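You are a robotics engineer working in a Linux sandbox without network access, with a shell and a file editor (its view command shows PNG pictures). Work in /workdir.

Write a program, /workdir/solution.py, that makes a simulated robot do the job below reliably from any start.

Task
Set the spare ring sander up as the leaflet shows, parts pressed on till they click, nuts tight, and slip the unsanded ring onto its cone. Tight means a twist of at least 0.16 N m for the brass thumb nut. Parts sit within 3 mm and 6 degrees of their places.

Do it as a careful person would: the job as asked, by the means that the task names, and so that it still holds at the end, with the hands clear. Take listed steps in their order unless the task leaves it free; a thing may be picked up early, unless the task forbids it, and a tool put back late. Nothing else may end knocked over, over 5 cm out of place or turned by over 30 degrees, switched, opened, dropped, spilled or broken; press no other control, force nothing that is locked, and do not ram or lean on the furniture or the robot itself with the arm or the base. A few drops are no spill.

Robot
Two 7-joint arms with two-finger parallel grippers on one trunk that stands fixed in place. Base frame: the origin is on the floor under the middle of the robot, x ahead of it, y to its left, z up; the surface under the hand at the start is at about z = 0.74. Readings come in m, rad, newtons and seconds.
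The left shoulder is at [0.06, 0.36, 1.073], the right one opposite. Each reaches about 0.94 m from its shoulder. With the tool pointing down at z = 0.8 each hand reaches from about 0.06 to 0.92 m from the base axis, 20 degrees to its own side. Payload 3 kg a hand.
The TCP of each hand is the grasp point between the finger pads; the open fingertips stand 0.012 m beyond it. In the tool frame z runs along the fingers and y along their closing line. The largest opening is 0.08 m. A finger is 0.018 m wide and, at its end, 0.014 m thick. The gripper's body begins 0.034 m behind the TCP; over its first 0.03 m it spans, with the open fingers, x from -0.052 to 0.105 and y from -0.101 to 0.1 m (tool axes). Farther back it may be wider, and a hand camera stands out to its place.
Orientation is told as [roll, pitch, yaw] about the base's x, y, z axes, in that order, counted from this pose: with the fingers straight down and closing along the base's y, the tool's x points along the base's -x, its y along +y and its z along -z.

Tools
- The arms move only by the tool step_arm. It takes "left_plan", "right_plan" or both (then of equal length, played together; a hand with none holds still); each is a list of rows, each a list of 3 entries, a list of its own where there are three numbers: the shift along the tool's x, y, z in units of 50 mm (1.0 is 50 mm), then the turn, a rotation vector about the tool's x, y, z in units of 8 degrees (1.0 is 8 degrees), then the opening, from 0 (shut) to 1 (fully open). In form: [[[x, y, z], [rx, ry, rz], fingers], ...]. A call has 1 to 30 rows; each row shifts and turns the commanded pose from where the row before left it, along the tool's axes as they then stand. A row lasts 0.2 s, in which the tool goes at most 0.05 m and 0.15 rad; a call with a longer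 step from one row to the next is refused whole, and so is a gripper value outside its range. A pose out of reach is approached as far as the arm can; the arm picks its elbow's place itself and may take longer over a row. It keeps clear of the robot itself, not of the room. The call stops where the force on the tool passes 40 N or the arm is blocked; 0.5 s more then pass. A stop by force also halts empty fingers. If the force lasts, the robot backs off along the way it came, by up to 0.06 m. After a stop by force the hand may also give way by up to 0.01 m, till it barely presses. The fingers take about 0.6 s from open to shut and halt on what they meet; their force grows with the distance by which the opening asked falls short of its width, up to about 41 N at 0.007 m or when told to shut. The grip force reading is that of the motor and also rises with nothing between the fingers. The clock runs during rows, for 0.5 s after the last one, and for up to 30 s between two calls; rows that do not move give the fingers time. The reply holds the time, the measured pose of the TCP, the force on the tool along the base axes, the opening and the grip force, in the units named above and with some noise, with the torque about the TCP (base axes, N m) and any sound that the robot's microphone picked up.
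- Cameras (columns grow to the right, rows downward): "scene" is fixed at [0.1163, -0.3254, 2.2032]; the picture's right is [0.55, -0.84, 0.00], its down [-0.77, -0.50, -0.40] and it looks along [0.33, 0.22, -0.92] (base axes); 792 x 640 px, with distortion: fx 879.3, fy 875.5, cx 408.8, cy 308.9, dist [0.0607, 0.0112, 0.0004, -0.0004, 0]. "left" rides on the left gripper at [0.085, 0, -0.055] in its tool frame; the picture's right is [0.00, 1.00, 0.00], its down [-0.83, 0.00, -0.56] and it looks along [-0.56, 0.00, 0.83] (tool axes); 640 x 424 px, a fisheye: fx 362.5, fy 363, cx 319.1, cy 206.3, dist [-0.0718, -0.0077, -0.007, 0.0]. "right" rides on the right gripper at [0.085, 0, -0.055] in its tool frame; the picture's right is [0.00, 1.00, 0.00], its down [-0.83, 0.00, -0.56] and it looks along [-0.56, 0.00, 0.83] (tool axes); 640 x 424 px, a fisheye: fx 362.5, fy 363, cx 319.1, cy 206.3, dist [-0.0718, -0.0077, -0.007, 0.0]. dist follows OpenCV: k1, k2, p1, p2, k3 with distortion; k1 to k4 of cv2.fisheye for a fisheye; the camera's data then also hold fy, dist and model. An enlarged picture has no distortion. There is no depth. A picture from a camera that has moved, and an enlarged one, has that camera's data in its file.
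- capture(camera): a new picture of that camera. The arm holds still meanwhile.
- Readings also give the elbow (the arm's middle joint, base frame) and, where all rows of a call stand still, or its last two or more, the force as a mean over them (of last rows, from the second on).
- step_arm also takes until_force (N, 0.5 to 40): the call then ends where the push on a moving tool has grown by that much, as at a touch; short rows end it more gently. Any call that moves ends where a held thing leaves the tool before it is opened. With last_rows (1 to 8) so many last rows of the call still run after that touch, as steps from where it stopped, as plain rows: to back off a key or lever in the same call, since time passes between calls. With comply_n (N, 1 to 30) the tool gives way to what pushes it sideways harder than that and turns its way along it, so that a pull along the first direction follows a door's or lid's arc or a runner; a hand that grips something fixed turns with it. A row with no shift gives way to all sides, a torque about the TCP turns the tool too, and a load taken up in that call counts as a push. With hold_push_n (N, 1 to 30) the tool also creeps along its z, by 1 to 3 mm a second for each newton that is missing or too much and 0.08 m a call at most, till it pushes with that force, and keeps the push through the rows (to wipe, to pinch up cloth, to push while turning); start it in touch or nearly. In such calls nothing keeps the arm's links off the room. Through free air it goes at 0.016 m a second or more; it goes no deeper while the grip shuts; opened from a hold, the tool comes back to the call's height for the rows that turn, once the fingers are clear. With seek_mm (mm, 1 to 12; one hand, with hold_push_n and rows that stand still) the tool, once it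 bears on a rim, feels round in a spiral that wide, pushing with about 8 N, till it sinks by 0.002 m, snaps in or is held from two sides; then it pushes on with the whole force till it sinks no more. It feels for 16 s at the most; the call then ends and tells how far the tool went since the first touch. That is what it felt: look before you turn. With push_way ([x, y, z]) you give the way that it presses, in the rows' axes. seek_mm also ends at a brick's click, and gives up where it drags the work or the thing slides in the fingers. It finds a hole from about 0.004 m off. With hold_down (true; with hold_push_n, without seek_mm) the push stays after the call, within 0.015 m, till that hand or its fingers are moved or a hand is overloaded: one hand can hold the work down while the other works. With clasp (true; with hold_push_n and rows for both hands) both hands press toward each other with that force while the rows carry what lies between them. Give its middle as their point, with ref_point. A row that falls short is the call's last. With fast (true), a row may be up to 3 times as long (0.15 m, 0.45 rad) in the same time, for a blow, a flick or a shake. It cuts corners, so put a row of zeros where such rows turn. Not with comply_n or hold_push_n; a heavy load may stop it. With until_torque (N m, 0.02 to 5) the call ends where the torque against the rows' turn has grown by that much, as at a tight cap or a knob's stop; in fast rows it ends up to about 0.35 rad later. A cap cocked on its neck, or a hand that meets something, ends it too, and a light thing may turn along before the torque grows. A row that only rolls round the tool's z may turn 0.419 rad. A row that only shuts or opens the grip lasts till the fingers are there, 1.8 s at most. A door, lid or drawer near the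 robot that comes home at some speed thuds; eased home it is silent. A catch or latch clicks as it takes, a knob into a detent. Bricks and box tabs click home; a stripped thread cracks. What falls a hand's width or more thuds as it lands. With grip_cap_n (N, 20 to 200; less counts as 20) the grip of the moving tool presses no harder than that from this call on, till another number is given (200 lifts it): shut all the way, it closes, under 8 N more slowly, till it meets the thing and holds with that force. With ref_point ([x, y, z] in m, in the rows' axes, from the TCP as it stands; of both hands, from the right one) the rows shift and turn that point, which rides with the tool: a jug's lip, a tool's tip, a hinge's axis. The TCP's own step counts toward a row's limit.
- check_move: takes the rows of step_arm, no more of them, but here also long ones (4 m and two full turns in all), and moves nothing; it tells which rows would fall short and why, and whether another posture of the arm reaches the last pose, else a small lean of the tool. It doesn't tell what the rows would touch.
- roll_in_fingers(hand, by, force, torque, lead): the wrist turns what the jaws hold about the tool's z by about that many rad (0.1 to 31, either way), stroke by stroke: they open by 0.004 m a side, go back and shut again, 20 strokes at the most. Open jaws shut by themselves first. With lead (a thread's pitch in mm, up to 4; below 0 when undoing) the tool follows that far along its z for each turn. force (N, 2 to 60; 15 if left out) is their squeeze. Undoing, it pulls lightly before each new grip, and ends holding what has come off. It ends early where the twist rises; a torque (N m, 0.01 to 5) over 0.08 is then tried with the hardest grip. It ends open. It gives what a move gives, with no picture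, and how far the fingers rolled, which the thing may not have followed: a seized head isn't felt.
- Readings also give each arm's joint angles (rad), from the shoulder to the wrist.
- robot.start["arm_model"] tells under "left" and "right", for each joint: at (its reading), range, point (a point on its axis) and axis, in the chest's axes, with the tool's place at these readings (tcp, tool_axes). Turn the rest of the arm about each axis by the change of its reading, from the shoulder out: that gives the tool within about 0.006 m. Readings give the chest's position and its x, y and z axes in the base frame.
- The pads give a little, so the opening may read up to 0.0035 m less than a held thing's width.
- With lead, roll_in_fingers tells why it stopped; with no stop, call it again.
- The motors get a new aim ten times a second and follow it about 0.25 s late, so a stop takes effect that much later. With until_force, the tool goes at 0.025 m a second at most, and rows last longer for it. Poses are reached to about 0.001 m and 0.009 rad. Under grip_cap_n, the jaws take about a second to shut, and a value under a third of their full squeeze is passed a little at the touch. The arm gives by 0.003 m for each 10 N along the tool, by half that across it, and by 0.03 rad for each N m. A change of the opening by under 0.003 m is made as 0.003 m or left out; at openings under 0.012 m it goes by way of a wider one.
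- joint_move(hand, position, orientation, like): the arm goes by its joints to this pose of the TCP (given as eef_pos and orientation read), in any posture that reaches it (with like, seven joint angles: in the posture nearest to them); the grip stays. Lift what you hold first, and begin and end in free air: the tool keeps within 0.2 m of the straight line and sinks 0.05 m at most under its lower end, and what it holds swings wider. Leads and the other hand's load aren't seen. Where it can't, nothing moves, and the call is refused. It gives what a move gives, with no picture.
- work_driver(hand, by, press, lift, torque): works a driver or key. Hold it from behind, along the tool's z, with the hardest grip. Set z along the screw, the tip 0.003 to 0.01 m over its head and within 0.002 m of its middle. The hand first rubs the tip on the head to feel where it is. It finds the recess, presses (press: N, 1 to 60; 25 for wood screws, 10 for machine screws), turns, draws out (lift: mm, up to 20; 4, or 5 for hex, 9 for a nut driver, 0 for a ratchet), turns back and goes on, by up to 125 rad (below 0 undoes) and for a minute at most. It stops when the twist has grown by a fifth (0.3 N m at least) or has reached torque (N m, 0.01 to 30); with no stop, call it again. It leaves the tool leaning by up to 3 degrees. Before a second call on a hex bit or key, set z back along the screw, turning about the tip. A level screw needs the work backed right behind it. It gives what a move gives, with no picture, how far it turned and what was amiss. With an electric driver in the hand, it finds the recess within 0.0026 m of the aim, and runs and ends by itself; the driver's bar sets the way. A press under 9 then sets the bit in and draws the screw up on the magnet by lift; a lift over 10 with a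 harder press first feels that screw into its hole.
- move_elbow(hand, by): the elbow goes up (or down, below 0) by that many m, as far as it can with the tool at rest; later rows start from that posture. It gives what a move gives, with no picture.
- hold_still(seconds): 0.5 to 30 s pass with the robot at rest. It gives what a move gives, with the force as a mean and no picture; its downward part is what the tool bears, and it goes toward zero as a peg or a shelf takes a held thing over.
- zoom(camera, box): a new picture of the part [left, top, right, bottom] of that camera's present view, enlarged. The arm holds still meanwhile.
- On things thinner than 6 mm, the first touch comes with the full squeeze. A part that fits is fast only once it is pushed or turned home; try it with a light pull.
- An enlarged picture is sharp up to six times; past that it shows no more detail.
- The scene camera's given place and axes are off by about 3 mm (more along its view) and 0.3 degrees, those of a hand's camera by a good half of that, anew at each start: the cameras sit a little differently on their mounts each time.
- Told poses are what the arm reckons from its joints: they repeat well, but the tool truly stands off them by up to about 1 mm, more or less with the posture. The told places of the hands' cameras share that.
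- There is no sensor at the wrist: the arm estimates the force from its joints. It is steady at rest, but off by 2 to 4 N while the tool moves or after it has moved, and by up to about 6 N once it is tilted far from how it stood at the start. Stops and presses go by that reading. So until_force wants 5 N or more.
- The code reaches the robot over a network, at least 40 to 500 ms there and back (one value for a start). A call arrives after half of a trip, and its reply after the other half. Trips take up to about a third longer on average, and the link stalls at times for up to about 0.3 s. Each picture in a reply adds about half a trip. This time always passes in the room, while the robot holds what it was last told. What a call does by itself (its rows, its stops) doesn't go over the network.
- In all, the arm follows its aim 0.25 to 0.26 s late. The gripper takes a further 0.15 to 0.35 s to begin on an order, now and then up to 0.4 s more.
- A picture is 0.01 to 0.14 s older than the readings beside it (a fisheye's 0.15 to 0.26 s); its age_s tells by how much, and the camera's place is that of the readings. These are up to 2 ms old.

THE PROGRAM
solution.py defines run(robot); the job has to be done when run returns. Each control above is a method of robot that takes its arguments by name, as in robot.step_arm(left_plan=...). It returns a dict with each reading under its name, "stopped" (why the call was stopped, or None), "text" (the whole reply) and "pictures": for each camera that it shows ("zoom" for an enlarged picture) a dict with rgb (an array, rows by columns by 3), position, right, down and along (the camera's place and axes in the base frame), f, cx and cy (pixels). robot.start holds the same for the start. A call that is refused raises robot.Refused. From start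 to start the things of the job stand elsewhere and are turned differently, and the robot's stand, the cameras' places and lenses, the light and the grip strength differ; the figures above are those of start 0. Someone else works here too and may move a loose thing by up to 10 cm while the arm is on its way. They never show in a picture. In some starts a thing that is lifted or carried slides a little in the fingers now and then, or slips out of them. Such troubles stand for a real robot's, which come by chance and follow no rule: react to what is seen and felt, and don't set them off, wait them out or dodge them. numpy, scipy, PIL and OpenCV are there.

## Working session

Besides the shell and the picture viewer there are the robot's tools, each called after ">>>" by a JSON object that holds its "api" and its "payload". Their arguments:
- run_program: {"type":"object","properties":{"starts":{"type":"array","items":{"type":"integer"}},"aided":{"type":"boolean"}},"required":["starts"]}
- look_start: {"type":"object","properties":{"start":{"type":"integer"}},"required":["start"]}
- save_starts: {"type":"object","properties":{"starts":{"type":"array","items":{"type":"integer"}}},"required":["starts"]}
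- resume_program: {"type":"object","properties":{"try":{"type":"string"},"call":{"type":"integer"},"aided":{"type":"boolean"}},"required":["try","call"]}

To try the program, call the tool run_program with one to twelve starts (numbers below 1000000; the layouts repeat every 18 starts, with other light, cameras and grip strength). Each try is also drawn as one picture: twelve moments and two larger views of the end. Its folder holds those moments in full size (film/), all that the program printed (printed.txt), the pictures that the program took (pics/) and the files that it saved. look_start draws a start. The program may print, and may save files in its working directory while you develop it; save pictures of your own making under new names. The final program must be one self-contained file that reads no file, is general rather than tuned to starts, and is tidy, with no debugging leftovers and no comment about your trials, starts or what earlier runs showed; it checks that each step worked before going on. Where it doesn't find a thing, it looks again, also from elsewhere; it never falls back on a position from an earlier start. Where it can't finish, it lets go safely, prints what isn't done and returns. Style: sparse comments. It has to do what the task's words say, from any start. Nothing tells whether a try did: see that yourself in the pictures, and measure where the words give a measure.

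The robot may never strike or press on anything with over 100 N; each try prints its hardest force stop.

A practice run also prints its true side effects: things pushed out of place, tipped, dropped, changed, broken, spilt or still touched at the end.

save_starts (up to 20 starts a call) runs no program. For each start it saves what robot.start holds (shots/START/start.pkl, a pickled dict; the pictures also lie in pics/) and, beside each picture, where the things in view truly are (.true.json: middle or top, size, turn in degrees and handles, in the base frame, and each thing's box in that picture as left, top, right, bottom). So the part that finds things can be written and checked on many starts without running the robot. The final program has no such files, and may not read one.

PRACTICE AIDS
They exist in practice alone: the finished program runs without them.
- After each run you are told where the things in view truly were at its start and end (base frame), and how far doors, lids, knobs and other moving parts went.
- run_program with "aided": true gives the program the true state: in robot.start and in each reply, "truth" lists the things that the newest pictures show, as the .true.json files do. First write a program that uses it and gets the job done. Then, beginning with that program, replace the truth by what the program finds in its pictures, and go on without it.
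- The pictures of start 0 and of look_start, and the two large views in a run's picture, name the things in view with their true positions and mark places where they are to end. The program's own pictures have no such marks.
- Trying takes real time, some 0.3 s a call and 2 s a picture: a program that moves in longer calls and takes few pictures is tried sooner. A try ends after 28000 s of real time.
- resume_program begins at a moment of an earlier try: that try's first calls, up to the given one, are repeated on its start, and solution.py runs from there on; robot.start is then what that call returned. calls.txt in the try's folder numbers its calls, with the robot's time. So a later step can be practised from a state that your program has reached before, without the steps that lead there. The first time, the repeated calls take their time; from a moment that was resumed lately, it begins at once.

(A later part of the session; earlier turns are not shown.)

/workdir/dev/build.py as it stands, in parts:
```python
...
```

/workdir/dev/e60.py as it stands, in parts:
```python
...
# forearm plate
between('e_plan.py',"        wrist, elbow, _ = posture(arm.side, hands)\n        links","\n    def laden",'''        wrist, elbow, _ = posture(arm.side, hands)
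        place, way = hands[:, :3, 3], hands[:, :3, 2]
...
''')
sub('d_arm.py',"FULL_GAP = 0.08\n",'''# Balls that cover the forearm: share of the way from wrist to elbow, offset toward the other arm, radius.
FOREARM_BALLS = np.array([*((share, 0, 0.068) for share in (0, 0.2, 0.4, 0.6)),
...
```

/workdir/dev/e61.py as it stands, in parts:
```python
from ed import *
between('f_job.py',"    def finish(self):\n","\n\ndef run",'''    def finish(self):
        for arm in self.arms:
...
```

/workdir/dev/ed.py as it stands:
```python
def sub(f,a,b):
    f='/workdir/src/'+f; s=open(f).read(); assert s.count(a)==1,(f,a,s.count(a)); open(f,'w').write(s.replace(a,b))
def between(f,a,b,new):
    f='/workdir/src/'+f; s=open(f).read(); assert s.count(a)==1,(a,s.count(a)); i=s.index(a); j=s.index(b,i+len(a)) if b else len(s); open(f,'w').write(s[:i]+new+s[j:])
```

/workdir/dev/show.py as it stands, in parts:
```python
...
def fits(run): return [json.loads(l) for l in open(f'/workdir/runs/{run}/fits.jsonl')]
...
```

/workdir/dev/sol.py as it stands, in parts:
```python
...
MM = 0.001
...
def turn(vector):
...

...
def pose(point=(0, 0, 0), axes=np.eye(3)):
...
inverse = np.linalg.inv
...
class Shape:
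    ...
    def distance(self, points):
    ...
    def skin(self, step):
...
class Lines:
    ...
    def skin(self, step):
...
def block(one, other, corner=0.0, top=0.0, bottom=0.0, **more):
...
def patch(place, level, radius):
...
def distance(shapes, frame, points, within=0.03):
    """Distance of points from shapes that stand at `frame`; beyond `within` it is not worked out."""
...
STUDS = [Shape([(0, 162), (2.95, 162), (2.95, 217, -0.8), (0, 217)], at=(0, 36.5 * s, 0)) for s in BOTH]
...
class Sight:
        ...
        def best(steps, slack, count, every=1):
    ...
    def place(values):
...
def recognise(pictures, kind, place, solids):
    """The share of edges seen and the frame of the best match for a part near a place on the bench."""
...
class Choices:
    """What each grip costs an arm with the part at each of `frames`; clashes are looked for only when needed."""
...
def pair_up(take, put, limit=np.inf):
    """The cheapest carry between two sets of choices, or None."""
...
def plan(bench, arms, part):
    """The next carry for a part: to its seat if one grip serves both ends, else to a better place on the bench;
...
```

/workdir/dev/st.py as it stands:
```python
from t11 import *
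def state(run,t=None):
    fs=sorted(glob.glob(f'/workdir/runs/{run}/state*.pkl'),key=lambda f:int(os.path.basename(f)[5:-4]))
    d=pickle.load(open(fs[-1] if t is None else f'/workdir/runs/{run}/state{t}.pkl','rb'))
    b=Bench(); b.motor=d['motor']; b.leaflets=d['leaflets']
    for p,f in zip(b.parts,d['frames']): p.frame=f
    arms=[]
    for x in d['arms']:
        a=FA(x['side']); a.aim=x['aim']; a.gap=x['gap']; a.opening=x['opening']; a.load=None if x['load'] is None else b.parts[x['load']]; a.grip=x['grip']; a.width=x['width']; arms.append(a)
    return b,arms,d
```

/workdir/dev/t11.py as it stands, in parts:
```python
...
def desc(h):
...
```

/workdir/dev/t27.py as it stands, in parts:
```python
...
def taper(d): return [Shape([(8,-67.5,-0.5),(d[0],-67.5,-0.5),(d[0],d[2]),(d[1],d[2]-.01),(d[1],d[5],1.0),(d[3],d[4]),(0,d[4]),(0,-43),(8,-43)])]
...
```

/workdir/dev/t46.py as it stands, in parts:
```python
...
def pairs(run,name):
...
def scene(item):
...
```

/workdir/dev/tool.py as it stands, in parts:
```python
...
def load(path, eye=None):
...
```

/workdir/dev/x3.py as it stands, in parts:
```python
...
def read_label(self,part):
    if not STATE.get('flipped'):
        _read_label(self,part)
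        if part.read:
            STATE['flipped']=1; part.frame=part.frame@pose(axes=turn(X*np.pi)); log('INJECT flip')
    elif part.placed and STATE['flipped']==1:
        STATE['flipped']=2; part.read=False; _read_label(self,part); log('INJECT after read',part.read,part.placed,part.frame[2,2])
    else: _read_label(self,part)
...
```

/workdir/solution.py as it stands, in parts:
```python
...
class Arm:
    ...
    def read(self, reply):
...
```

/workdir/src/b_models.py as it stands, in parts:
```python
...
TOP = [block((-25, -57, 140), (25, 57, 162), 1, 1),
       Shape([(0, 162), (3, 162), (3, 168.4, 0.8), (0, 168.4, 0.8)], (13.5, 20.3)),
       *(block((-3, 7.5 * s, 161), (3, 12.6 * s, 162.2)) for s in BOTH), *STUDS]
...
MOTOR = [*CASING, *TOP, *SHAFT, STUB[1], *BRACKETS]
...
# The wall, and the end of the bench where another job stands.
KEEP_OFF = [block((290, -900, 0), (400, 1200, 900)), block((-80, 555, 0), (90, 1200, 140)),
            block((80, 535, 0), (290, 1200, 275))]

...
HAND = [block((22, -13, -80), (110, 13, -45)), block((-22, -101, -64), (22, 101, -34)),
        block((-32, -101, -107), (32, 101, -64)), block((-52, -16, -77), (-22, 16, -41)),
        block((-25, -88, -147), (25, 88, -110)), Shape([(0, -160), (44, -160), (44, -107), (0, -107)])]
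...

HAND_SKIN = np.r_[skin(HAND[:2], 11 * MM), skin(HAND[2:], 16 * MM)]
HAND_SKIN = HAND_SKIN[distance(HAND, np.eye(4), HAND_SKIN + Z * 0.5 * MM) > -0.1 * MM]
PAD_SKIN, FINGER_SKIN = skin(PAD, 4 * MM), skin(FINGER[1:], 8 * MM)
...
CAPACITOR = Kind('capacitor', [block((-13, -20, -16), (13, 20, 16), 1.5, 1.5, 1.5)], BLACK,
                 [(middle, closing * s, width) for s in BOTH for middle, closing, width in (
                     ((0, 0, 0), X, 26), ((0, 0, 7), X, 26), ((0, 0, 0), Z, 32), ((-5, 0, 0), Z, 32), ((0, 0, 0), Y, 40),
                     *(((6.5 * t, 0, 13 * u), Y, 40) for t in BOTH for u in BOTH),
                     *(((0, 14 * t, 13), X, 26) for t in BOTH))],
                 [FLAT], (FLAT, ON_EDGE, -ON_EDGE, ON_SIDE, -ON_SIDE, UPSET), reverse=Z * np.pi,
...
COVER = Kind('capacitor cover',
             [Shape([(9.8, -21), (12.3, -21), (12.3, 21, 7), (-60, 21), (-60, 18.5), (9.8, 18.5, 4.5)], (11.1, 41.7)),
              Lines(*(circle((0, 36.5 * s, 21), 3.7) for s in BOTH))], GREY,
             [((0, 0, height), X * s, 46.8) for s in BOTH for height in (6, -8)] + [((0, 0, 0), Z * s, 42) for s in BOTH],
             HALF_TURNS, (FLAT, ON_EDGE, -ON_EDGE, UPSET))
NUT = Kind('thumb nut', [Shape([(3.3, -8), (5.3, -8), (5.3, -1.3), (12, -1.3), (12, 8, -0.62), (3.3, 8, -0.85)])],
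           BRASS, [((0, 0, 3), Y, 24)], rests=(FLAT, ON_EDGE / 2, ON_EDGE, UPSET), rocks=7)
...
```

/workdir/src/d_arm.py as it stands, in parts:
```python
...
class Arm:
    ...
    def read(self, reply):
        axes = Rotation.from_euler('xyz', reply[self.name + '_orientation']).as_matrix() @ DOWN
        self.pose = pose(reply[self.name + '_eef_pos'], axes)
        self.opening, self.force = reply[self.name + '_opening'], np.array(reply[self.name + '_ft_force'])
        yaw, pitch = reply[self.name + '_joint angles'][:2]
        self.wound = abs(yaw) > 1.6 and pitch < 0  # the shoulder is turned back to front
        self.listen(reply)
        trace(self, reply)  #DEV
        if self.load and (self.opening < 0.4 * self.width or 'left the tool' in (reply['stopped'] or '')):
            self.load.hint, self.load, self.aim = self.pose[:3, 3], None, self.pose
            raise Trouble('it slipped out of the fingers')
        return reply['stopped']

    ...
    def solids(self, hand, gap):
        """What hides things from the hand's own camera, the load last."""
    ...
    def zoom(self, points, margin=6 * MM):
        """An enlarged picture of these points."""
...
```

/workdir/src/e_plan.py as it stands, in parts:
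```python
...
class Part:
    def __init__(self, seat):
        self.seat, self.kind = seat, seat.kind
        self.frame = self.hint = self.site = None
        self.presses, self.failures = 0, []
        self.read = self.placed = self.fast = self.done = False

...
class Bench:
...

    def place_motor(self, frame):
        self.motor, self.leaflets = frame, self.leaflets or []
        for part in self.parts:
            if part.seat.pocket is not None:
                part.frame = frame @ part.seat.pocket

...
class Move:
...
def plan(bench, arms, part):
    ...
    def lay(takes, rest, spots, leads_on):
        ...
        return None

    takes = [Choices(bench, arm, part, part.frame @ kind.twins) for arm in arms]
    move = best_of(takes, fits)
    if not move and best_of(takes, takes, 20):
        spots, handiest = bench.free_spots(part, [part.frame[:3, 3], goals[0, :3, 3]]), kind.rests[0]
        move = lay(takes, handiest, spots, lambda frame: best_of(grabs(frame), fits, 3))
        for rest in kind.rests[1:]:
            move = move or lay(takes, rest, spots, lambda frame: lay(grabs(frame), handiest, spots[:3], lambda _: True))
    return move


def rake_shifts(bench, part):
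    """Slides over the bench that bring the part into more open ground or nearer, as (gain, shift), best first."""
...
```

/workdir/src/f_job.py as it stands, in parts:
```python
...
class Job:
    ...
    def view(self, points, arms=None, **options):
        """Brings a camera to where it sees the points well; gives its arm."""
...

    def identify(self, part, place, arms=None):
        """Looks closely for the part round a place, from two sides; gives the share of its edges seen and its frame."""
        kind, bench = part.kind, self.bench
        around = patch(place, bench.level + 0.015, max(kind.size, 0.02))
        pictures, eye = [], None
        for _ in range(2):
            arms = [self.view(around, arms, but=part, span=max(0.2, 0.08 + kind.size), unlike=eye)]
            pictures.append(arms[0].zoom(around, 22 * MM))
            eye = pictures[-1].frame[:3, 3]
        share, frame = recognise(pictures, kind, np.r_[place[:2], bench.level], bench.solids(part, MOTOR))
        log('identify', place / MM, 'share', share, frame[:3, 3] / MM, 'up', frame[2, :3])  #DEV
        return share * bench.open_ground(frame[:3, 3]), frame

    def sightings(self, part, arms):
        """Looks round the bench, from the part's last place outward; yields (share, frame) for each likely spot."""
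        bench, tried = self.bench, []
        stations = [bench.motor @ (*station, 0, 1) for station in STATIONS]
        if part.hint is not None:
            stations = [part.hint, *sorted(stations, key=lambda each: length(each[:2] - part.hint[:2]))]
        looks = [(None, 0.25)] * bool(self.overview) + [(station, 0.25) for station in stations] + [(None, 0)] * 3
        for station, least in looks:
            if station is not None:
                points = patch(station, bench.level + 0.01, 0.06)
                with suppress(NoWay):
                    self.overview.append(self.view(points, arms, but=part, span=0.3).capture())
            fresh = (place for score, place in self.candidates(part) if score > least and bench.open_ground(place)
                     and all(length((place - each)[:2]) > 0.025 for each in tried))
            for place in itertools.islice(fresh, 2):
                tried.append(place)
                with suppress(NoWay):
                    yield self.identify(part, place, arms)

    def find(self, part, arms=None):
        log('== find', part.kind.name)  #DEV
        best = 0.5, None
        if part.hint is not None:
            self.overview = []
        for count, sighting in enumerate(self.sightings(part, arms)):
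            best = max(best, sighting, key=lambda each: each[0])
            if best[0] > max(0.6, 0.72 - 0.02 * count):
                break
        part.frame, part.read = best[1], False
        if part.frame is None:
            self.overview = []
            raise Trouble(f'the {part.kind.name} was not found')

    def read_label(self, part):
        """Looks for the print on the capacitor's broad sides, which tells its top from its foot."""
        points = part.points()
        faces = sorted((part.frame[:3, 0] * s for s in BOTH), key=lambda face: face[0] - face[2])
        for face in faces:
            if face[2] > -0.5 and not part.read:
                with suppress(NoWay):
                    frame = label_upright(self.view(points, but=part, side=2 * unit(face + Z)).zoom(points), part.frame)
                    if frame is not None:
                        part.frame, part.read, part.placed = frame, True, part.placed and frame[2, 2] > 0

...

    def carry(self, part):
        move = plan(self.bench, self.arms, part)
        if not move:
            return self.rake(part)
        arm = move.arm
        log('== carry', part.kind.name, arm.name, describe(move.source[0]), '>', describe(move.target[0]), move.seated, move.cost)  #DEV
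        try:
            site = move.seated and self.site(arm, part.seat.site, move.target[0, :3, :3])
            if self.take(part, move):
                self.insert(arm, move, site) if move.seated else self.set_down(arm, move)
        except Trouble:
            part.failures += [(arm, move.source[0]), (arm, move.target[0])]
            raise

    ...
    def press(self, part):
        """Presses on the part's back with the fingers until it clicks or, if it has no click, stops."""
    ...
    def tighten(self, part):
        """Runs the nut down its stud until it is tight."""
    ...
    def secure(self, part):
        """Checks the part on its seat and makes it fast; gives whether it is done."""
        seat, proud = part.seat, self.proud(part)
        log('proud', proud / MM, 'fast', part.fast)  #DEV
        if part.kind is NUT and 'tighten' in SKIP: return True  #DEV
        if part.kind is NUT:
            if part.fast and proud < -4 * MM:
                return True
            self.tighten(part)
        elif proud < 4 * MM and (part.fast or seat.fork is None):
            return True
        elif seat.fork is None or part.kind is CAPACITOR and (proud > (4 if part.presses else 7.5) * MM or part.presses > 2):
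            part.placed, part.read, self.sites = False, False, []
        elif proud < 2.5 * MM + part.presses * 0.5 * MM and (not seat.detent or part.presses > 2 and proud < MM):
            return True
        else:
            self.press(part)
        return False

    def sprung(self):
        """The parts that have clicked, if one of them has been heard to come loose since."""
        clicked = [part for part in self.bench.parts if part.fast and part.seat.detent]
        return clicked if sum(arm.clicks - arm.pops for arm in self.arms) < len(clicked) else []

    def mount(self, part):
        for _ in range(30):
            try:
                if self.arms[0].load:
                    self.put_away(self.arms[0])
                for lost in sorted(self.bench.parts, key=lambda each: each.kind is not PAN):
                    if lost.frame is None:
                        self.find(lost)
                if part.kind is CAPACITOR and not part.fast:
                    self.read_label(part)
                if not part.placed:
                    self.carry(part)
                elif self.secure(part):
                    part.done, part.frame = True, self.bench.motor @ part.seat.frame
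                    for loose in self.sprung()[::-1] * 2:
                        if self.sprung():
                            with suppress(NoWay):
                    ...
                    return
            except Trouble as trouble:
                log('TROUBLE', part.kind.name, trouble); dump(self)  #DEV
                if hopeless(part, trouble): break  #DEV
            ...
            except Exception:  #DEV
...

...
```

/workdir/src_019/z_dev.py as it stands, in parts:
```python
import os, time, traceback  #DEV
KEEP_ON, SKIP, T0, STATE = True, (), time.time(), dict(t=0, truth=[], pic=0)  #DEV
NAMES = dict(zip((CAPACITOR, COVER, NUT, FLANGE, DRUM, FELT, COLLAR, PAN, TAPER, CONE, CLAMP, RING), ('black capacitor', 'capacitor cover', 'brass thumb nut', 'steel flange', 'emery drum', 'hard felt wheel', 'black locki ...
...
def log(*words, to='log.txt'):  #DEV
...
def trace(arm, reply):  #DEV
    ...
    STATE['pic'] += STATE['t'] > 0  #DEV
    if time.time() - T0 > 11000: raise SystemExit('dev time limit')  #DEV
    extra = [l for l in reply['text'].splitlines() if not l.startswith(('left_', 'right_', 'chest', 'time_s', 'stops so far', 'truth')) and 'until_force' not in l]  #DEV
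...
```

```bash
cd /workdir/dev; export OMP_NUM_THREADS=1 OPENBLAS_NUM_THREADS=1; cat > e62.py <<'E'
from ed import *
sub('b_models.py',"HAND_SKIN = np.r_[skin(HAND[:2], 11 * MM), skin(HAND[2:], 16 * MM)]\n",'''PALM = [*itertools.product((-12, -4, 4, 12), range(-92, 93, 8), [-34]), *((x, 0, -45) for x in range(32, 105, 8))]
HAND_SKIN = np.r_[skin(HAND[:2], 11 * MM), np.array(PALM) * MM, skin(HAND[2:], 16 * MM)]
''')
sub('b_models.py',"block((-80, 555, 0), (90, 1200, 140)),\n            block((80, 535, 0), (290, 1200, 275))]","block((-400, 555, 0), (-80, 1200, 25)),\n            block((-80, 555, 0), (90, 1200, 140)), block((80, 535, 0), (290, 1200, 275))]")
sub('z_dev.py',"if time.time() - T0 > 11000","if time.time() - T0 > LIMIT")
sub('z_dev.py',"KEEP_ON, SKIP, T0,","LIMIT = 7000  #DEV\nKEEP_ON, SKIP, T0,")
sub('e_plan.py',"        self.presses, self.failures = 0, []","        self.presses, self.searches, self.failures = 0, 0, []")
sub('e_plan.py','''    def place_motor(self, frame):''','''    def ledge(self):
        """The height of the sander's flat top, which the cover raises."""
        return self.level + (204 if any(part.kind is COVER and part.placed for part in self.parts) else 162) * MM

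    def place_motor(self, frame):''')
between('f_job.py',"    def identify(self, part, place, arms=None):","        log('identify'",'''    def identify(self, part, place, level, arms):
        """Looks closely for the part round a place, from two sides; gives the share of its edges seen and its frame."""
        kind, bench = part.kind, self.bench
        around = patch(place, level + 0.015, max(kind.size, 0.02))
        pictures, eye = [], None
        for _ in range(2):
            arms = [self.view(around, arms, but=part, span=max(0.2, 0.08 + kind.size), unlike=eye)]
            pictures.append(arms[0].zoom(around, 22 * MM))
            eye = pictures[-1].frame[:3, 3]
        share, frame = recognise(pictures, kind, np.r_[place[:2], level], bench.solids(part, MOTOR))
''')
sub('f_job.py','''        if part.hint is not None:
            stations =''','''        if part.hint is not None:
            if part.hint[2] > bench.ledge() and distance(TOP[:1], bench.motor, np.r_[part.hint[:2], bench.level + 0.15][None])[0] < 0.02:
                with suppress(NoWay):
                    yield self.identify(part, part.hint, bench.ledge(), arms)
            stations =''')
sub('f_job.py',"yield self.identify(part, place, arms)","yield self.identify(part, place, bench.level, arms)")
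sub('f_job.py','''        part.frame, part.read = best[1], False
        if part.frame is None:
            self.overview = []
''','''        part.frame, part.read = best[1], False
        if part.frame is None:
            self.overview, part.searches = [], part.searches + 1
''')
sub('f_job.py',"                        part.frame, part.read, part.placed = frame, True, part.placed and frame[2, 2] > 0","                        part.frame, part.read = frame, True")
between('f_job.py',"        if part.kind is NUT:\n            if part.fast and proud","    def sprung",'''        if part.kind is NUT:
            if part.fast and proud < -4 * MM:
                return True
            self.tighten(part)
        elif proud < 4 * MM and (part.fast or seat.fork is None):
            return True
        elif part.kind is CAPACITOR:
            self.read_label(part)
            if part.frame[2, 2] < 0 or part.presses > 2 or proud > (4 if part.presses else 7.5) * MM:
                part.placed, self.sites = False, []
            else:
                self.press(part)
        elif seat.fork is None:
            part.placed, self.sites = False, []
        elif proud < 2.5 * MM + part.presses * 0.5 * MM and (not seat.detent or part.presses > 2 and proud < MM):
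            return True
        else:
            self.press(part)
        return False

''')
sub('f_job.py','''                    if lost.frame is None:
                        self.find(lost)
                if part.kind is CAPACITOR and not part.fast:
                    self.read_label(part)
''','''                    if lost.frame is None and (lost is part or not lost.searches):
                        self.find(lost)
''')
sub('f_job.py','''        for _ in range(30):
            try:
''','''        for _ in range(30):
            if part.searches > 2:
                break
            try:
''')
sub('f_job.py','''    def carry(self, part):
''','''    def carry(self, part):
        if part.kind is CAPACITOR:
            self.read_label(part)
''')
sub('d_arm.py',"self.load.hint, self.load, self.aim = self.pose[:3, 3], None, self.pose","self.load.hint, self.load, self.aim = (self.pose @ inverse(self.grip))[:3, 3], None, self.pose")
E
python e62.py; python -c "
from tool import *
print(len(HAND_SKIN))"; grep -n "rake_grip\|taper.frame" ../src/*.py | head; (python t11.py 0 1 2 3 4 5 6 7 8 > /tmp/a2.txt &  python t11.py 9 10 11 12 13 14 15 16 17 > /tmp/b2.txt; wait); cat /tmp/a2.txt /tmp/b2.txt | grep -c "TROUBLE\|ENDLESS"; cat /tmp/a2.txt /tmp/b2.txt | cut -d'|' -f1-4 | sed 's/@\[[^]]*\]//g' | cut -c1-260; head -1 /tmp/a2.txt | cut -d'|' -f5-
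```

```text
689
../src/e_plan.py:358:def rake_grip(bench, arms, taper, part):
../src/e_plan.py:362:        take = Choices(bench, arm, taper, taper.frame @ TAPER.twins, extra=8 * (1 - TAPER.grips[:, 2, 2]) + 60 * (TAPER.grips[:, 2, 3] + 0.06))
../src/f_job.py:332:        move = not (taper.placed or taper is part) and rake_grip(bench, self.arms, taper, part)
0
0 56s capacitor: L-112/45>-60/-35(2.1) L-150/-15>-90/-15(1.2) [12s] | cover: L-119/-5>-90/-5(0.1) | nut: L56/-0>0/-0(0.0) | nut: L-61/15>-150/15(0.2) 
1 56s capacitor: L-157/35>-150/35(2.7) L-150/-25>-90/55(2.0) R-180/15>90/15(0.8) [6s] | cover: R-156/5>90/5(0.7) | nut: L178/30>150/30(1.5) | nut: R2/15>-75/15(0.7) 
2 78s capacitor: RAKE L90/35 -29/-48/23s21c2v1.5 -53/-41/8s15c6v1.2 L-5/-5>-30/-5(0.1) L60/45>-90/-35(2.1) L180/-0>-90/-0(0.8) [26s] | cover: L-107/-20>-90/-20(0.4) | nut: RAKE L90/35 -161/-14/-2s41c1v1.0 L-42/-0>0/-0(0.0) [10s] | nut: L91/-0>0/-0(0.0) 
3 51s capacitor: L-86/-30>60/50(2.1) L-30/25>90/25(2.3) [14s] | cover: L-142/-25>-90/-25(1.4) | nut: L173/35>-150/35(1.9) | nut: L8/20>165/20(0.4) 
4 50s capacitor: L-132/-30>-0/50(1.9) L-90/25>90/25(2.3) [15s] | cover: L-33/-25>-90/-25(2.2) | nut: L166/30>-150/30(1.6) | nut: L52/20>165/20(0.4) 
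5 42s capacitor: L-154/-0>-0/-0(0.0) L-90/50>180/-30(2.6) L90/5>-90/5(0.0) [4s] | cover: L-120/-0>-90/-0(0.0) | nut: L-167/-0>0/-0(0.0) | nut: L-107/-0>0/-0(0.0) 
6 53s capacitor: L-3/10>-60/10(0.1) L-150/50>-150/-30(2.7) L-60/20>90/20(1.3) [19s] | cover: L-16/-15>-90/-15(1.5) | nut: L0/10>-150/10(0.1) | nut: L47/5>165/5(0.0) 
7 53s capacitor: L116/50>-120/-30(1.9) L-30/20>90/20(1.2) [12s] | cover: L40/-0>-90/-0(0.0) | nut: L44/-0>0/-0(0.0) | nut: L-28/-0>0/-0(0.3) 
8 83s capacitor: RAKE L90/35 -58/-48/2s7c8v2.5 28/-18/4s37c16v1.1 L-32/-10>180/-10(0.1) L-90/50>-150/-30(1.9) L-60/20>90/20(1.3) [45s] | cover: L-39/-20>-90/-20(0.8) | nut: L-155/-0>0/-0(0.0) | nut: L-15/10>-150/10(0.1) 
9 63s capacitor: L-72/-20>-60/60(4.3) L30/-0>-90/-0(0.0) | cover: L-71/-0>-90/-0(0.0) | nut: L-18/15>-150/15(0.2) | nut: RAKE L90/35 -20/-27/15s31c3v1.3 L-128/-5>-150/-5(1.1) [24s] 
10 80s capacitor: RAKE L90/35 -62/-61/14s13c2v1.3 -62/-50/-4s6c13v1.6 45/-7/15s49c14v1.0 R166/30>-60/30(1.4) L-150/50>-150/-30(2.8) L120/-15>-90/-15(1.4) [33s] | cover: L41/-10>-90/-10(0.1) | nut: L91/40>-150/40(1.8) | nut: RAKE L90/35 -33/-36/-26s29c2v1.2 L16
11 59s capacitor: RAKE L90/35 72/-6/4s49c16v1.0 L-19/-5>180/-5(1.7) L0/50>-150/-30(1.9) L-60/20>90/20(1.1) [22s] | cover: L-5/-0>-90/-0(0.0) | nut: L0/15>-150/15(0.2) | nut: L-85/-0>0/-0(0.0) 
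12 46s capacitor: L-14/-0>-0/-0(0.0) L-90/50>180/-30(2.6) L90/-10>-90/-10(1.3) [8s] | cover: L-89/-10>-90/-10(0.1) | nut: L-58/-25>-75/-25(2.0) [4s] | nut: L-33/15>165/15(0.2) 
13 69s capacitor: L38/-0>180/-0(0.0) L90/50>-150/-30(1.9) L-60/25>90/25(1.8) [11s] | cover: L-166/20>90/20(2.0) [8s] | nut: L-166/-0>0/-0(0.0) | nut: R155/45>120/45(2.4) 
14 56s capacitor: L-118/-0>-150/-0(0.0) L-60/-30>90/50(1.9) L180/5>-90/5(0.1) [5s] | cover: RAKE L90/35 -63/-51/-13s12c14v1.2 25/-31/4s24c9v1.4 63/-4/5s51c15v1.0 -158/-23/-12s33c8v1.1 L-72/-0>-90/-0(0.0) [13s] | nut: L-173/-0>0/-0(0.0) | nut: L-49/15>-150/15(0
15 65s capacitor: L-105/50>-150/-30(2.8) L-60/20>90/20(1.5) [10s] | cover: L-68/-0>-90/-0(0.0) | nut: L-126/-0>0/-0(0.0) | nut: RAKE L90/35 -81/-39s16c6v1.1 L-137/-0>0/-0(0.0) [14s] 
16 61s capacitor: L29/45>-150/-35(2.1) L-60/25>90/25(1.8) [12s] | cover: L45/-10>-90/-10(0.1) | nut: L-11/-0>0/-0(0.0) | nut: L-92/-5>-45/-5(0.0) 
17 56s capacitor: R157/55>120/-25(3.2) R-150/-0>90/-0(0.0) [6s] | cover: L24/-0>-90/-0(0.5) | nut: L-32/5>-150/5(0.0) | nut: L-150/10>165/10(1.1) 
 flange: L-89/-10/15>-90/-10(0.9) | drum: L-90/-15>-90/-15(0.2) | wheel: L-90/10>-90/10(0.5) [6s] | flange: L-90/0>-90/0(1.0) [6s] | collar: L-90/0>-90/0(0.4) | pan: R-9/-0>90/-0(0.5) | taper: R90/-10>90/-10(0.9) [6s] | cone: R90/5>90/5(0.5) | ring: R90/10>90/10(0.8) [6s] | ring: R90/10>90/10(1.9) [6s]
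```

```bash
cd /workdir/dev; export OMP_NUM_THREADS=1 OPENBLAS_NUM_THREADS=1; python - <<'E'
from ed import *
sub('f_job.py',"not (taper.placed or taper is part)","not (taper.placed or taper is part or taper.frame is None)")
E
python - <<'E'
s=open('x3.py').read()
s=s.replace("log('INJECT after read',part.read,part.placed,part.frame[2,2])","log('INJECT after read',part.read,part.frame[2,2])")
open('x3.py','w').write(s)
E
timeout 500 python mock.py 7 2>&1 | tail -3; python build.py "KEEP_ON=True" "LIMIT=2600" 'SKIP=["tighten","capacitor cover","thumb nut","flange","emery drum","felt wheel"]'; cat x3.py >> ../solution.py
```

```text
7 done [1, 1, 1, 1, 1, 1, 1, 1, 1, 1, 1, 1, 1, 1] sim 929 calls 277 pics 92 cpu 71
1863 lines
```

>>> {"api": "run_program", "payload": {"starts": [43], "aided": true}}

```text
start 43: the program crashed; ended at 1026 s after 329 calls; force stops 0; side effects: sd taper is still touched; picture: runs/021_start43/film.png
truly, at the start (base frame, m): blue dust pan middle [0.651, -0.474, 0.758], turned -164.0 degrees; unsanded ring middle [0.562, -0.33, 0.759], turned 90.0 degrees; steel flange middle [0.562, 0.17, 0.765], turned -90.0 degrees; emery drum middle [0.562, 0.355, 0.774], turned -90.0 degrees; hard felt wheel middle [0.562, 0.23, 0.772], turned -90.0 degrees; steel flange middle [0.562, 0.295, 0.765], turned -90.0 degrees; capacitor cover middle [0.735, 0.466, 0.761], turned -140.0 degrees; steel taper middle [0.562, -0.027, 0.76], turned -118.0 degrees; sandpaper cone middle [0.562, -0.18, 0.761], turned 90.0 degrees; brass clamp ring middle [0.562, -0.275, 0.762], turned -180.0 degrees; black locking collar middle [0.562, 0.105, 0.761], turned 0.0 degrees; black capacitor middle [0.823, 0.304, 0.753], turned -154.0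 degrees; brass thumb nut middle [0.738, 0.311, 0.748], turned -46.0 degrees; brass thumb nut middle [0.673, 0.182, 0.748], turned -178.0 degrees
truly, at the end (base frame, m): 
capacitor: the hand cannot get at it
capacitor: the fingers did not close on it
dev time limit
```

```bash
cd /workdir; awk '$1>=255' runs/021_start43/log.txt | grep -v "fit capacitor \[[0-9]* [0-9]*\]\|fit thumb\|fit dust\| off \|push " | cut -c1-150 | head -60
```

```text
255 approach left 0.67 side [0.12 -0.25 0.00] of 8 F [0.70 0.30 2.20] False
257 approach left 2.12 side [0.23 -0.20 0.00] of 10 F [0.10 0.00 4.50] False
257 fit capacitor [100] share 0.93 moved [-0.95 0.20 -0.12] [0.37 -0.10 0.10 0.00 -0.00 -0.00] true-est [-0.14 -1.46 0.67]
257 in -0.44 clicks 0
276 fit capacitor [111] share 0.97 moved [-0.13 -0.57 -5.05] [-0.51 0.17 -0.14 -0.00 0.00 -0.00] at [737.8 51.2 917.5] 0.10
276 proud -0.05 fast False
288 label [0.20 0.44 0 0]
288 INJECT after read True -1.00
288 TROUBLE capacitor the hand cannot get at it
288 == find capacitor
315 fit capacitor [116] share 0.35 moved [-0.01 -0.01 -0.01] [0.04 -0.08 0.16 -0.00 0.00 -0.00] at [723.9 31.6 921.4] 75.5
315 fit capacitor [118] share 0.37 moved [-0.02 0.05 -0.04] [0.07 0.14 -0.39 -0.00 -0.00 -0.00] at [723.9 31.6 921.3] 75.0
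315 identify [737.8 51.2 917.5] share 0.36 [723.9 31.6 923.0] up [0.07 0.99 0.12]
333 fit capacitor [122] share 0.00 moved [0.00 0.00 0.00] [0.00 0.00 0.00 0.00 0.00 0.00] at [713.4 21.2 752.8] -69.3
333 fit capacitor [124] share 0.00 moved [0.00 0.00 0.00] [0.00 0.00 0.00 0.00 0.00 0.00] at [713.4 21.2 752.8] -69.3
333 identify [737.8 51.2 917.5] share 0.00 [713.4 21.2 752.8] up [-1.00 0.00 0.00]
354 fit capacitor [130] share 0.46 moved [-0.02 -0.04 0.09] [0.01 0.06 0.00 0.00 0.00 0.00] at [583.6 202.2 752.3] 127.3
354 fit capacitor [132] share 0.41 moved [-0.00 -0.02 -0.05] [-0.30 -0.03 0.09 -0.00 -0.00 0.00] at [583.6 202.2 752.2] -127.1
354 identify [569.2 199.2 762.2] share 0.44 [583.6 202.3 752.2] up [-1.00 0.00 -0.00]
372 fit capacitor [134] share 0.39 moved [0.79 -0.03 0.13] [-0.02 -0.42 -0.04 0.00 -0.00 0.00] at [863.0 598.0 751.6] 69.5
372 fit capacitor [137] share 0.44 moved [-0.04 -0.08 -0.11] [0.02 0.01 -0.00 -0.00 0.00 0.00] at [862.2 597.9 751.3] 69.2
372 identify [857.2 568.2 762.2] share 0.42 [862.2 598.0 751.8] up [1.00 -0.00 -0.00]
390 fit capacitor [141] share 0.41 moved [-1.09 0.03 0.00] [-0.02 0.07 0.06 0.00 -0.00 -0.00] at [564.3 228.7 756.1] -0.06
390 fit capacitor [143] share 0.49 moved [0.04 0.31 -0.04] [0.29 -0.01 0.20 0.00 -0.00 -0.00] at [565.5 229.0 756.0] 0.32
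390 identify [572.2 262.2 762.2] share 0.43 [565.4 228.7 756.1] up [0.00 -0.00 -1.00]
400 fit capacitor [145] share 0.44 moved [0.09 -0.06 0.03] [-0.56 0.02 0.41 0.00 -0.00 -0.00] at [564.5 285.9 755.4] 0.08
400 fit capacitor [147] share 0.47 moved [0.01 0.17 0.11] [-0.51 -0.44 0.04 0.00 0.00 0.00] at [564.4 286.1 755.4] -0.30
400 identify [584.2 316.2 767.8] share 0.45 [564.4 286.0 755.3] up [0.00 -0.00 1.00]
446 fit capacitor [157] share 0.62 moved [0.56 0.33 0.58] [-0.17 0.41 0.09 0.02 0.00 0.00] at [579.6 385.5 756.7] -0.26
446 fit capacitor [160] share 0.55 moved [-0.00 -0.02 0.01] [-0.08 0.01 0.00 -0.00 0.00 0.00] at [579.1 385.1 756.2] 0.08
446 identify [584.2 382.2 762.2] share 0.59 [579.1 385.1 756.2] up [-0.00 -0.00 -1.00]
488 fit capacitor [168] share 0.80 moved [-1.49 0.03 -0.01] [-0.00 0.07 -0.47 -0.00 0.00 0.00] at [800.2 37.9 756.0] 179.2
488 fit capacitor [170] share 0.70 moved [0.01 0.00 0.04] [0.25 -0.02 0.15 0.00 0.00 0.00] at [801.7 37.9 756.1] 179.8
488 identify [815.2 46.2 767.8] share 0.45 [801.6 37.9 756.1] up [-0.00 -0.00 1.00]
505 fit capacitor [172] share 0.81 moved [0.29 0.20 0.09] [-0.15 0.11 0.15 0.00 0.00 0.00] at [758.2 471.3 760.6] 101.9
505 fit capacitor [174] share 0.10 moved [0.06 0.06 0.02] [-0.02 0.02 -0.16 -0.00 0.00 0.00] at [757.9 471.1 760.5] 101.9
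505 identify [755.2 481.2 767.8] share 0.19 [757.9 471.1 760.5] up [0.10 0.99 0.03]
523 fit capacitor [176] share 0.33 moved [-0.05 -0.47 0.26] [0.20 0.14 0.05 0.00 0.01 0.00] at [583.4 140.0 753.3] 127.3
523 fit capacitor [178] share 0.42 moved [-0.02 -0.01 -0.06] [-0.01 -0.04 -0.00 0.00 -0.00 0.00] at [583.4 140.5 753.0] 127.2
523 identify [566.2 139.2 762.2] share 0.38 [583.5 140.5 753.0] up [-1.00 -0.00 0.00]
545 fit capacitor [181] share 0.57 moved [-0.01 -0.01 0.09] [0.04 -0.26 -0.07 0.00 -0.00 0.00] at [616.0 602.7 755.7] 0.06
545 fit capacitor [183] share 0.55 moved [-0.06 0.23 0.72] [0.13 -1.13 -0.05 0.01 -0.00 0.00] at [616.0 603.0 756.3] 0.20
545 identify [629.2 571.2 767.8] share 0.56 [616.1 602.8 755.6] up [-0.00 0.00 -1.00]
569 fit capacitor [187] share 0.23 moved [0.00 0.03 0.05] [0.01 -0.08 0.03 0.00 0.00 0.00] at [589.1 -464.8 760.0] -119.0
569 fit capacitor [189] share 0.17 moved [0.06 0.03 0.06] [-0.01 -0.07 0.12 0.00 0.00 0.00] at [589.1 -464.8 760.0] -118.9
569 identify [602.2 -460.8 767.8] share 0.18 [589.1 -464.8 759.9] up [-0.00 1.00 0.00]
587 label [0 0 0 0]
593 label [0.13 0.21 0 0]
593 == carry capacitor left 90/55 > -90/-25 False 1.99
604 fit capacitor [197] share 0.65 moved [-0.46 0.02 0.16] [0.00 0.00 -0.00 0.01 0.00 0.00] at [578.6 385.2 756.3] 0.00
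608 approach left 0.57 side [0.10 -0.69 -0.01] of 10 F [0.80 0.60 3.60] False
612 gripped 0.00 for 40.0
615 TROUBLE capacitor the fingers did not close on it
615 == find capacitor
625 fit capacitor [207] share 0.56 moved [-0.35 -0.26 0.34] [0.08 -0.03 0.21 0.00 0.00 0.01] at [567.3 383.2 753.5] -69.1
625 fit capacitor [209] share 0.54 moved [-0.00 0.12 0.06] [-0.19 -0.03 0.03 0.00 0.00 0.00] at [567.6 383.6 753.2] -69.4
625 identify [578.6 385.2 756.3] share 0.55 [567.6 383.5 753.2] up [-1.00 0.00 0.00]
636 fit capacitor [211] share 0.49 moved [-0.04 -0.06 -0.01] [0.22 0.05 -0.05 -0.00 -0.00 0.00] at [567.9 287.5 771.5] 117.1
636 fit capacitor [213] share 0.57 moved [0.02 0.04 -0.02] [-0.28 0.12 0.17 -0.00 0.00 -0.00] at [567.9 287.6 771.5] 116.8
636 identify [566.2 322.2 762.2] share 0.51 [567.9 287.6 771.5] up [0.99 0.03 -0.14]
```

```bash
cd /workdir/dev; export OMP_NUM_THREADS=1 OPENBLAS_NUM_THREADS=1; cat t46.py | head -30; cat > t54.py <<'E'
from st import *
b,arms,d=state('021_start43',288)
p=b.parts[0]
fs=[json.loads(l) for l in open('../runs/021_start43/fits.jsonl')]
f=[j for j in fs if j['pics']==[111]][0]
p.frame=np.array(f['frame'])@pose(axes=turn(X*np.pi)); print(p.frame[:3,:3].round(2))
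if p.frame[2,2]>0: p.frame=np.array(f['frame'])
for a in arms:
    t=Choices(b,a,p,p.frame@p.kind.twins); print(np.isfinite(t.costs).sum()); m=pair_up(t,t); print(m and (desc(m.source[0]),m.cost))
m=plan(b,arms,p); print(m and (m.arm.name,desc(m.source[0]),desc(m.target[0]),m.seated,m.cost))
E
python t54.py
```

```text
"""re-run recognise on the recorded identify pairs of one kind"""
from show import *
import re
from multiprocessing import Pool
def pairs(run,name):
    F=fits(run); m=[f for f in F if f['name']=='MOTOR'][-1]; L=[f for f in F if f['name']=='LEAFLET_RIM'][-1]; last=None; out=[]
    for l in open(f'/workdir/runs/{run}/log.txt'):
        x=re.match(r'\d+ fit (.*?) \[(\d+) (\d+)\]',l)
        if x: last=x
        y=re.match(r'\d+ identify \[(.*?)\] share (\S+) \[(.*?)\]',l)
        if y and last[1]==name:
            f=next(f for f in F if f['pics']==[int(last[2]),int(last[3])])
            out.append((run,f,m,L,np.array(y[1].split(),float)/1000,float(y[2]),np.array(y[3].split(),float)/1000))
    return out
def scene(item):
    run,f,m,L,place,old,at=item; b=Bench(); b.place_motor(np.array(m['frame'])); b.leaflets=[np.array(L['frame'])]
    ps=[picture(run,f,j) for j in (0,1)]
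    for p in ps: p.hiders=hand_solids(p.hand,.08)
    kind=next(k for k in NAMES if k.name==f['name']); part=next(p for p in b.parts if p.kind is kind)
    return b,ps,kind,part
def one(item):
    run,f,m,L,place,old,at=item; b,ps,kind,part=scene(item)
    s,fr=recognise(ps,kind,np.r_[place[:2],b.level],b.solids(part,MOTOR))
    return run[-2:],f['pics'],old,round(s,2),np.round((fr-b.motor)[:3,3]*1000).astype(int).tolist(),fr
if __name__=='__main__':
    items=[i for k in ('016','019') for d in sorted(glob.glob(f'/workdir/runs/{k}_*')) for i in pairs(os.path.basename(d),sys.argv[1]) if i[5]>=float(sys.argv[2])]
    with Pool(2) as p: out=p.map(one,items,1)
    pickle.dump((items,out),open('/tmp/id.pkl','wb'))
    print('; '.join(f'{o[0]}:{o[1][0]} {o[2]}>{o[3]} {o[4][0]},{o[4][1]},{o[4][2]}' for o in out))
[[ 1.    0.    0.  ]
 [ 0.   -1.   -0.01]
 [ 0.    0.01 -1.  ]]
3897
('-90/-1', np.float64(5.32481111024183e-30))
3473
('90/1', np.float64(7.247659566718046e-30))
None
```

```bash
cd /workdir/dev; export OMP_NUM_THREADS=1 OPENBLAS_NUM_THREADS=1; python - <<'E'
from ed import *
sub('e_plan.py','''spots[:3], lambda _: True))
    return move
''','''spots[:3], lambda _: True))
        for rest in kind.rests:
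            move = move or lay(takes, rest, spots, lambda _: True)
    return move
''')
sub('f_job.py',"np.r_[place[:2], level], bench.solids(part, MOTOR))","np.r_[place[:2], level], bench.solids(part, MOTOR) * (level == bench.level))")
sub('f_job.py',"max(0.6, 0.72 - 0.02 * count)","max(0.64, 0.72 - 0.02 * count)")
E
time python t54.py | tail -1; cat > t55.py <<'E'
from t46 import *
it=[i for i in pairs('021_start43','capacitor')]
F=fits('021_start43'); f=next(f for f in F if f['pics']==[116,118])
item=list(it[0]); item[1]=f; b,ps,kind,part=scene(item)
for solids in ([],[(STUDS,b.motor)]):
  for k in range(2):
    s,fr=recognise(ps,kind,np.r_[.7378,.0512,b.level+.162],solids); print(s,fr[:3,3],fr[2,:3])
E
python t55.py
```

```text
('R', '90/1', '90/-0', False, np.float64(0.5))
0.9397324025630951 [0.74 0.05 0.92] [0. 0. 1.]
0.9399514496326447 [0.74 0.05 0.92] [ 0. -0.  1.]
0.943426102399826 [0.74 0.05 0.92] [0. 0. 1.]
0.9399575293064117 [0.74 0.05 0.92] [0. 0. 1.]
real	0m13.508s
user	0m13.048s
sys	0m0.455s
```

```bash
cd /workdir/dev; export OMP_NUM_THREADS=1 OPENBLAS_NUM_THREADS=1; python build.py "KEEP_ON=True" "LIMIT=3000" 'SKIP=["tighten","capacitor cover","thumb nut","flange","emery drum","felt wheel"]'; cat x3.py >> ../solution.py
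```

```text
1865 lines
```

>>> {"api": "run_program", "payload": {"starts": [43], "aided": true}}

```text
start 43: the program ran to its end; ended at 177 s after 118 calls; force stops 0; side effects: none; picture: runs/022_start43/film.png
truly, at the start (base frame, m): blue dust pan middle [0.651, -0.474, 0.758], turned -164.0 degrees; unsanded ring middle [0.562, -0.33, 0.759], turned 90.0 degrees; steel flange middle [0.562, 0.17, 0.765], turned -90.0 degrees; emery drum middle [0.562, 0.355, 0.774], turned -90.0 degrees; hard felt wheel middle [0.562, 0.23, 0.772], turned -90.0 degrees; steel flange middle [0.562, 0.295, 0.765], turned -90.0 degrees; capacitor cover middle [0.735, 0.466, 0.761], turned -140.0 degrees; steel taper middle [0.562, -0.027, 0.76], turned -118.0 degrees; sandpaper cone middle [0.562, -0.18, 0.761], turned 90.0 degrees; brass clamp ring middle [0.562, -0.275, 0.762], turned -180.0 degrees; black locking collar middle [0.562, 0.105, 0.761], turned 0.0 degrees; black capacitor middle [0.823, 0.304, 0.753], turned -154.0 degrees; brass thumb nut middle [0.738, 0.311, 0.748], turned -46.0 degrees; brass thumb nut middle [0.673, 0.182, 0.748], turned -178.0 degrees
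truly, at the end (base frame, m): blue dust pan middle [0.651, -0.474, 0.758], turned -164.0 degrees; unsanded ring middle [0.562, -0.33, 0.759], turned 90.0 degrees; steel flange middle [0.562, 0.17, 0.765], turned -90.0 degrees; emery drum middle [0.562, 0.355, 0.774], turned -90.0 degrees; hard felt wheel middle [0.562, 0.23, 0.772], turned -90.0 degrees; steel flange middle [0.562, 0.295, 0.765], turned -90.0 degrees; capacitor cover middle [0.735, 0.466, 0.761], turned -140.0 degrees; steel taper middle [0.562, -0.027, 0.76], turned -118.0 degrees; sandpaper cone middle [0.562, -0.18, 0.761], turned 90.0 degrees; brass clamp ring middle [0.562, -0.275, 0.762], turned -180.0 degrees; black locking collar middle [0.562, 0.105, 0.761], turned 0.0 degrees; brass thumb nut middle [0.738, 0.311, 0.748], turned -46.0 degrees; brass thumb nut middle [0.673, 0.182, 0.748], turned -178.0 degrees; large plain band middle [0.552, 0.624, 0.745], turned -50.0 degrees
CRASH
CRASH
CRASH
CRASH
CRASH
CRASH
CRASH
CRASH
CRASH
CRASH
CRASH
CRASH
CRASH
CRASH
CRASH
CRASH
CRASH
CRASH
CRASH
CRASH
CRASH
Not done: capacitor, capacitor cover, thumb nut, thumb nut, flange, emery drum, felt wheel, flange, locking collar, dust pan, steel taper, sandpaper cone, clamp ring, unsanded ring
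```

```bash
cd /workdir; grep -m1 -A22 CRASH runs/022_start43/log.txt | cut -c1-170; grep -B8 -m1 CRASH runs/022_start43/log.txt | cut -c1-170
```

```text
73 CRASH Traceback (most recent call last):
  File "solution.py", line 1775, in mount
    self.find(lost)
    ~~~~~~~~~^^^^^^
  File "solution.py", line 1469, in find
    for count, sighting in enumerate(self.sightings(part, arms)):
                           ~~~~~~~~~^^^^^^^^^^^^^^^^^^^^^^^^^^^^
  File "solution.py", line 1462, in sightings
    yield self.identify(part, place, bench.level, arms)
          ~~~~~~~~~~~~~^^^^^^^^^^^^^^^^^^^^^^^^^^^^^^^^
  File "solution.py", line 1438, in identify
    share, frame = recognise(pictures, kind, np.r_[place[:2], level], bench.solids(part, MOTOR) * (level == bench.level))
                                                                      ~~~~~~~~~~~~~~~~~~~~~~~~~~^~~~~~~~~~~~~~~~~~~~~~~~
TypeError: can't multiply sequence by non-int of type 'numpy.bool'

73 == find dust pan
78 CRASH Traceback (most recent call last):
  File "solution.py", line 1775, in mount
    self.find(lost)
    ~~~~~~~~~^^^^^^
  File "solution.py", line 1469, in find
    for count, sighting in enumerate(self.sightings(part, arms)):
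                           ~~~~~~~~~^^^^^^^^^^^^^^^^^^^^^^^^^^^^
33 fit LEAFLET_RIM [11 13 24] share 0.51 moved [3.54 -15.8 0.00] [0.00 0.00 -0.60 -0.00 -0.00 0.00] at [838.9 -253.4 739.6] -0.60
33 fit LEAFLET_RIM [11 13 24] share 0.47 moved [4.27 8.22 0.00] [0.00 0.00 -0.63 0.00 -0.00 -0.00] at [839.7 -194.3 739.6] -0.63
33 fit LEAFLET_RIM [11 13 24] share 0.65 moved [0.04 0.02 0.00] [0.00 0.00 -0.01 0.00 0.00 -0.00] at [838.7 -304.1 739.6] -0.68
33 fit LEAFLET_RIM [11 13 24] share 0.65 moved [0.05 0.03 0.00] [0.00 0.00 -0.02 0.00 0.00 -0.00] at [838.7 -304.1 739.6] -0.68
33 fit LEAFLET_RIM [11 13 24] share 0.61 moved [-0.01 -0.00 0.00] [0.00 0.00 -0.01 -0.00 0.00 0.00] at [837.6 -378.0 739.6] -0.38
57 fit TOP [28 30] share 0.60 moved [0.70 0.59 -0.29] [0.00 0.00 0.02 0.00 0.00 0.00] at [737.1 51.1 739.3] -0.13
57 == find dust pan
69 off [1.23 1.51 0.65] 0.30
73 CRASH Traceback (most recent call last):
```

```bash
cd /workdir/dev; export OMP_NUM_THREADS=1 OPENBLAS_NUM_THREADS=1; python - <<'E'
from ed import *
sub('f_job.py',"        share, frame = recognise(pictures, kind, np.r_[place[:2], level], bench.solids(part, MOTOR) * (level == bench.level))","        solids = [] if level > bench.level else bench.solids(part, MOTOR)\n        share, frame = recognise(pictures, kind, np.r_[place[:2], level], solids)")
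sub('f_job.py',"            except Trouble as trouble:\n                log('TROUBLE'","            except (Trouble, self.robot.Refused) as trouble:\n                log('TROUBLE'")
E
timeout 500 python mock.py 7 2>&1 | tail -3; grep -c CRASH /tmp/log.txt;  python build.py "KEEP_ON=True" "LIMIT=3000" 'SKIP=["tighten","capacitor cover","thumb nut","flange","emery drum","felt wheel"]'; cat x3.py >> ../solution.py
```

```text
7 done [1, 1, 1, 1, 1, 1, 1, 1, 1, 1, 1, 1, 1, 1] sim 929 calls 277 pics 92 cpu 73
0
1866 lines
```

>>> {"api": "run_program", "payload": {"starts": [43], "aided": true}}

```text
start 43: the program ran to its end; ended at 830 s after 360 calls; force stops 0; side effects: none; picture: runs/023_start43/film.png
truly, at the start (base frame, m): blue dust pan middle [0.651, -0.474, 0.758], turned -164.0 degrees; unsanded ring middle [0.562, -0.33, 0.759], turned 90.0 degrees; steel flange middle [0.562, 0.17, 0.765], turned -90.0 degrees; emery drum middle [0.562, 0.355, 0.774], turned -90.0 degrees; hard felt wheel middle [0.562, 0.23, 0.772], turned -90.0 degrees; steel flange middle [0.562, 0.295, 0.765], turned -90.0 degrees; capacitor cover middle [0.735, 0.466, 0.761], turned -140.0 degrees; steel taper middle [0.562, -0.027, 0.76], turned -118.0 degrees; sandpaper cone middle [0.562, -0.18, 0.761], turned 90.0 degrees; brass clamp ring middle [0.562, -0.275, 0.762], turned -180.0 degrees; black locking collar middle [0.562, 0.105, 0.761], turned 0.0 degrees; black capacitor middle [0.823, 0.304, 0.753], turned -154.0 degrees; brass thumb nut middle [0.738, 0.311, 0.748], turned -46.0 degrees; brass thumb nut middle [0.673, 0.182, 0.748], turned -178.0 degrees
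truly, at the end (base frame, m): blue dust pan middle [0.737, -0.144, 0.758], turned -90.0 degrees; unsanded ring middle [0.737, -0.126, 0.828], turned 101.0 degrees; steel flange middle [0.562, 0.17, 0.765], turned -90.0 degrees; emery drum middle [0.562, 0.355, 0.774], turned -90.0 degrees; hard felt wheel middle [0.562, 0.23, 0.772], turned -90.0 degrees; steel flange middle [0.562, 0.295, 0.765], turned -90.0 degrees; capacitor cover middle [0.735, 0.466, 0.761], turned -140.0 degrees; steel taper middle [0.737, -0.116, 0.828], turned -180.0 degrees; sandpaper cone middle [0.737, -0.139, 0.828], turned 157.0 degrees; brass clamp ring middle [0.737, -0.106, 0.828], turned 178.0 degrees; black locking collar middle [0.737, 0.224, 0.828], turned -180.0 degrees; black capacitor middle [0.737, 0.051, 0.919], turned 90.0 degrees; brass thumb nut middle [0.738, 0.311, 0.748], turned -46.0 degrees; brass thumb nut middle [0.673, 0.182, 0.748], turned -178.0 degrees; large plain band middle [0.552, 0.624, 0.745], turned -50.0 degrees
capacitor: it slipped out of the fingers
steel taper: it is not where it was
Not done: capacitor cover, thumb nut, thumb nut, flange, emery drum, felt wheel, flange
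```

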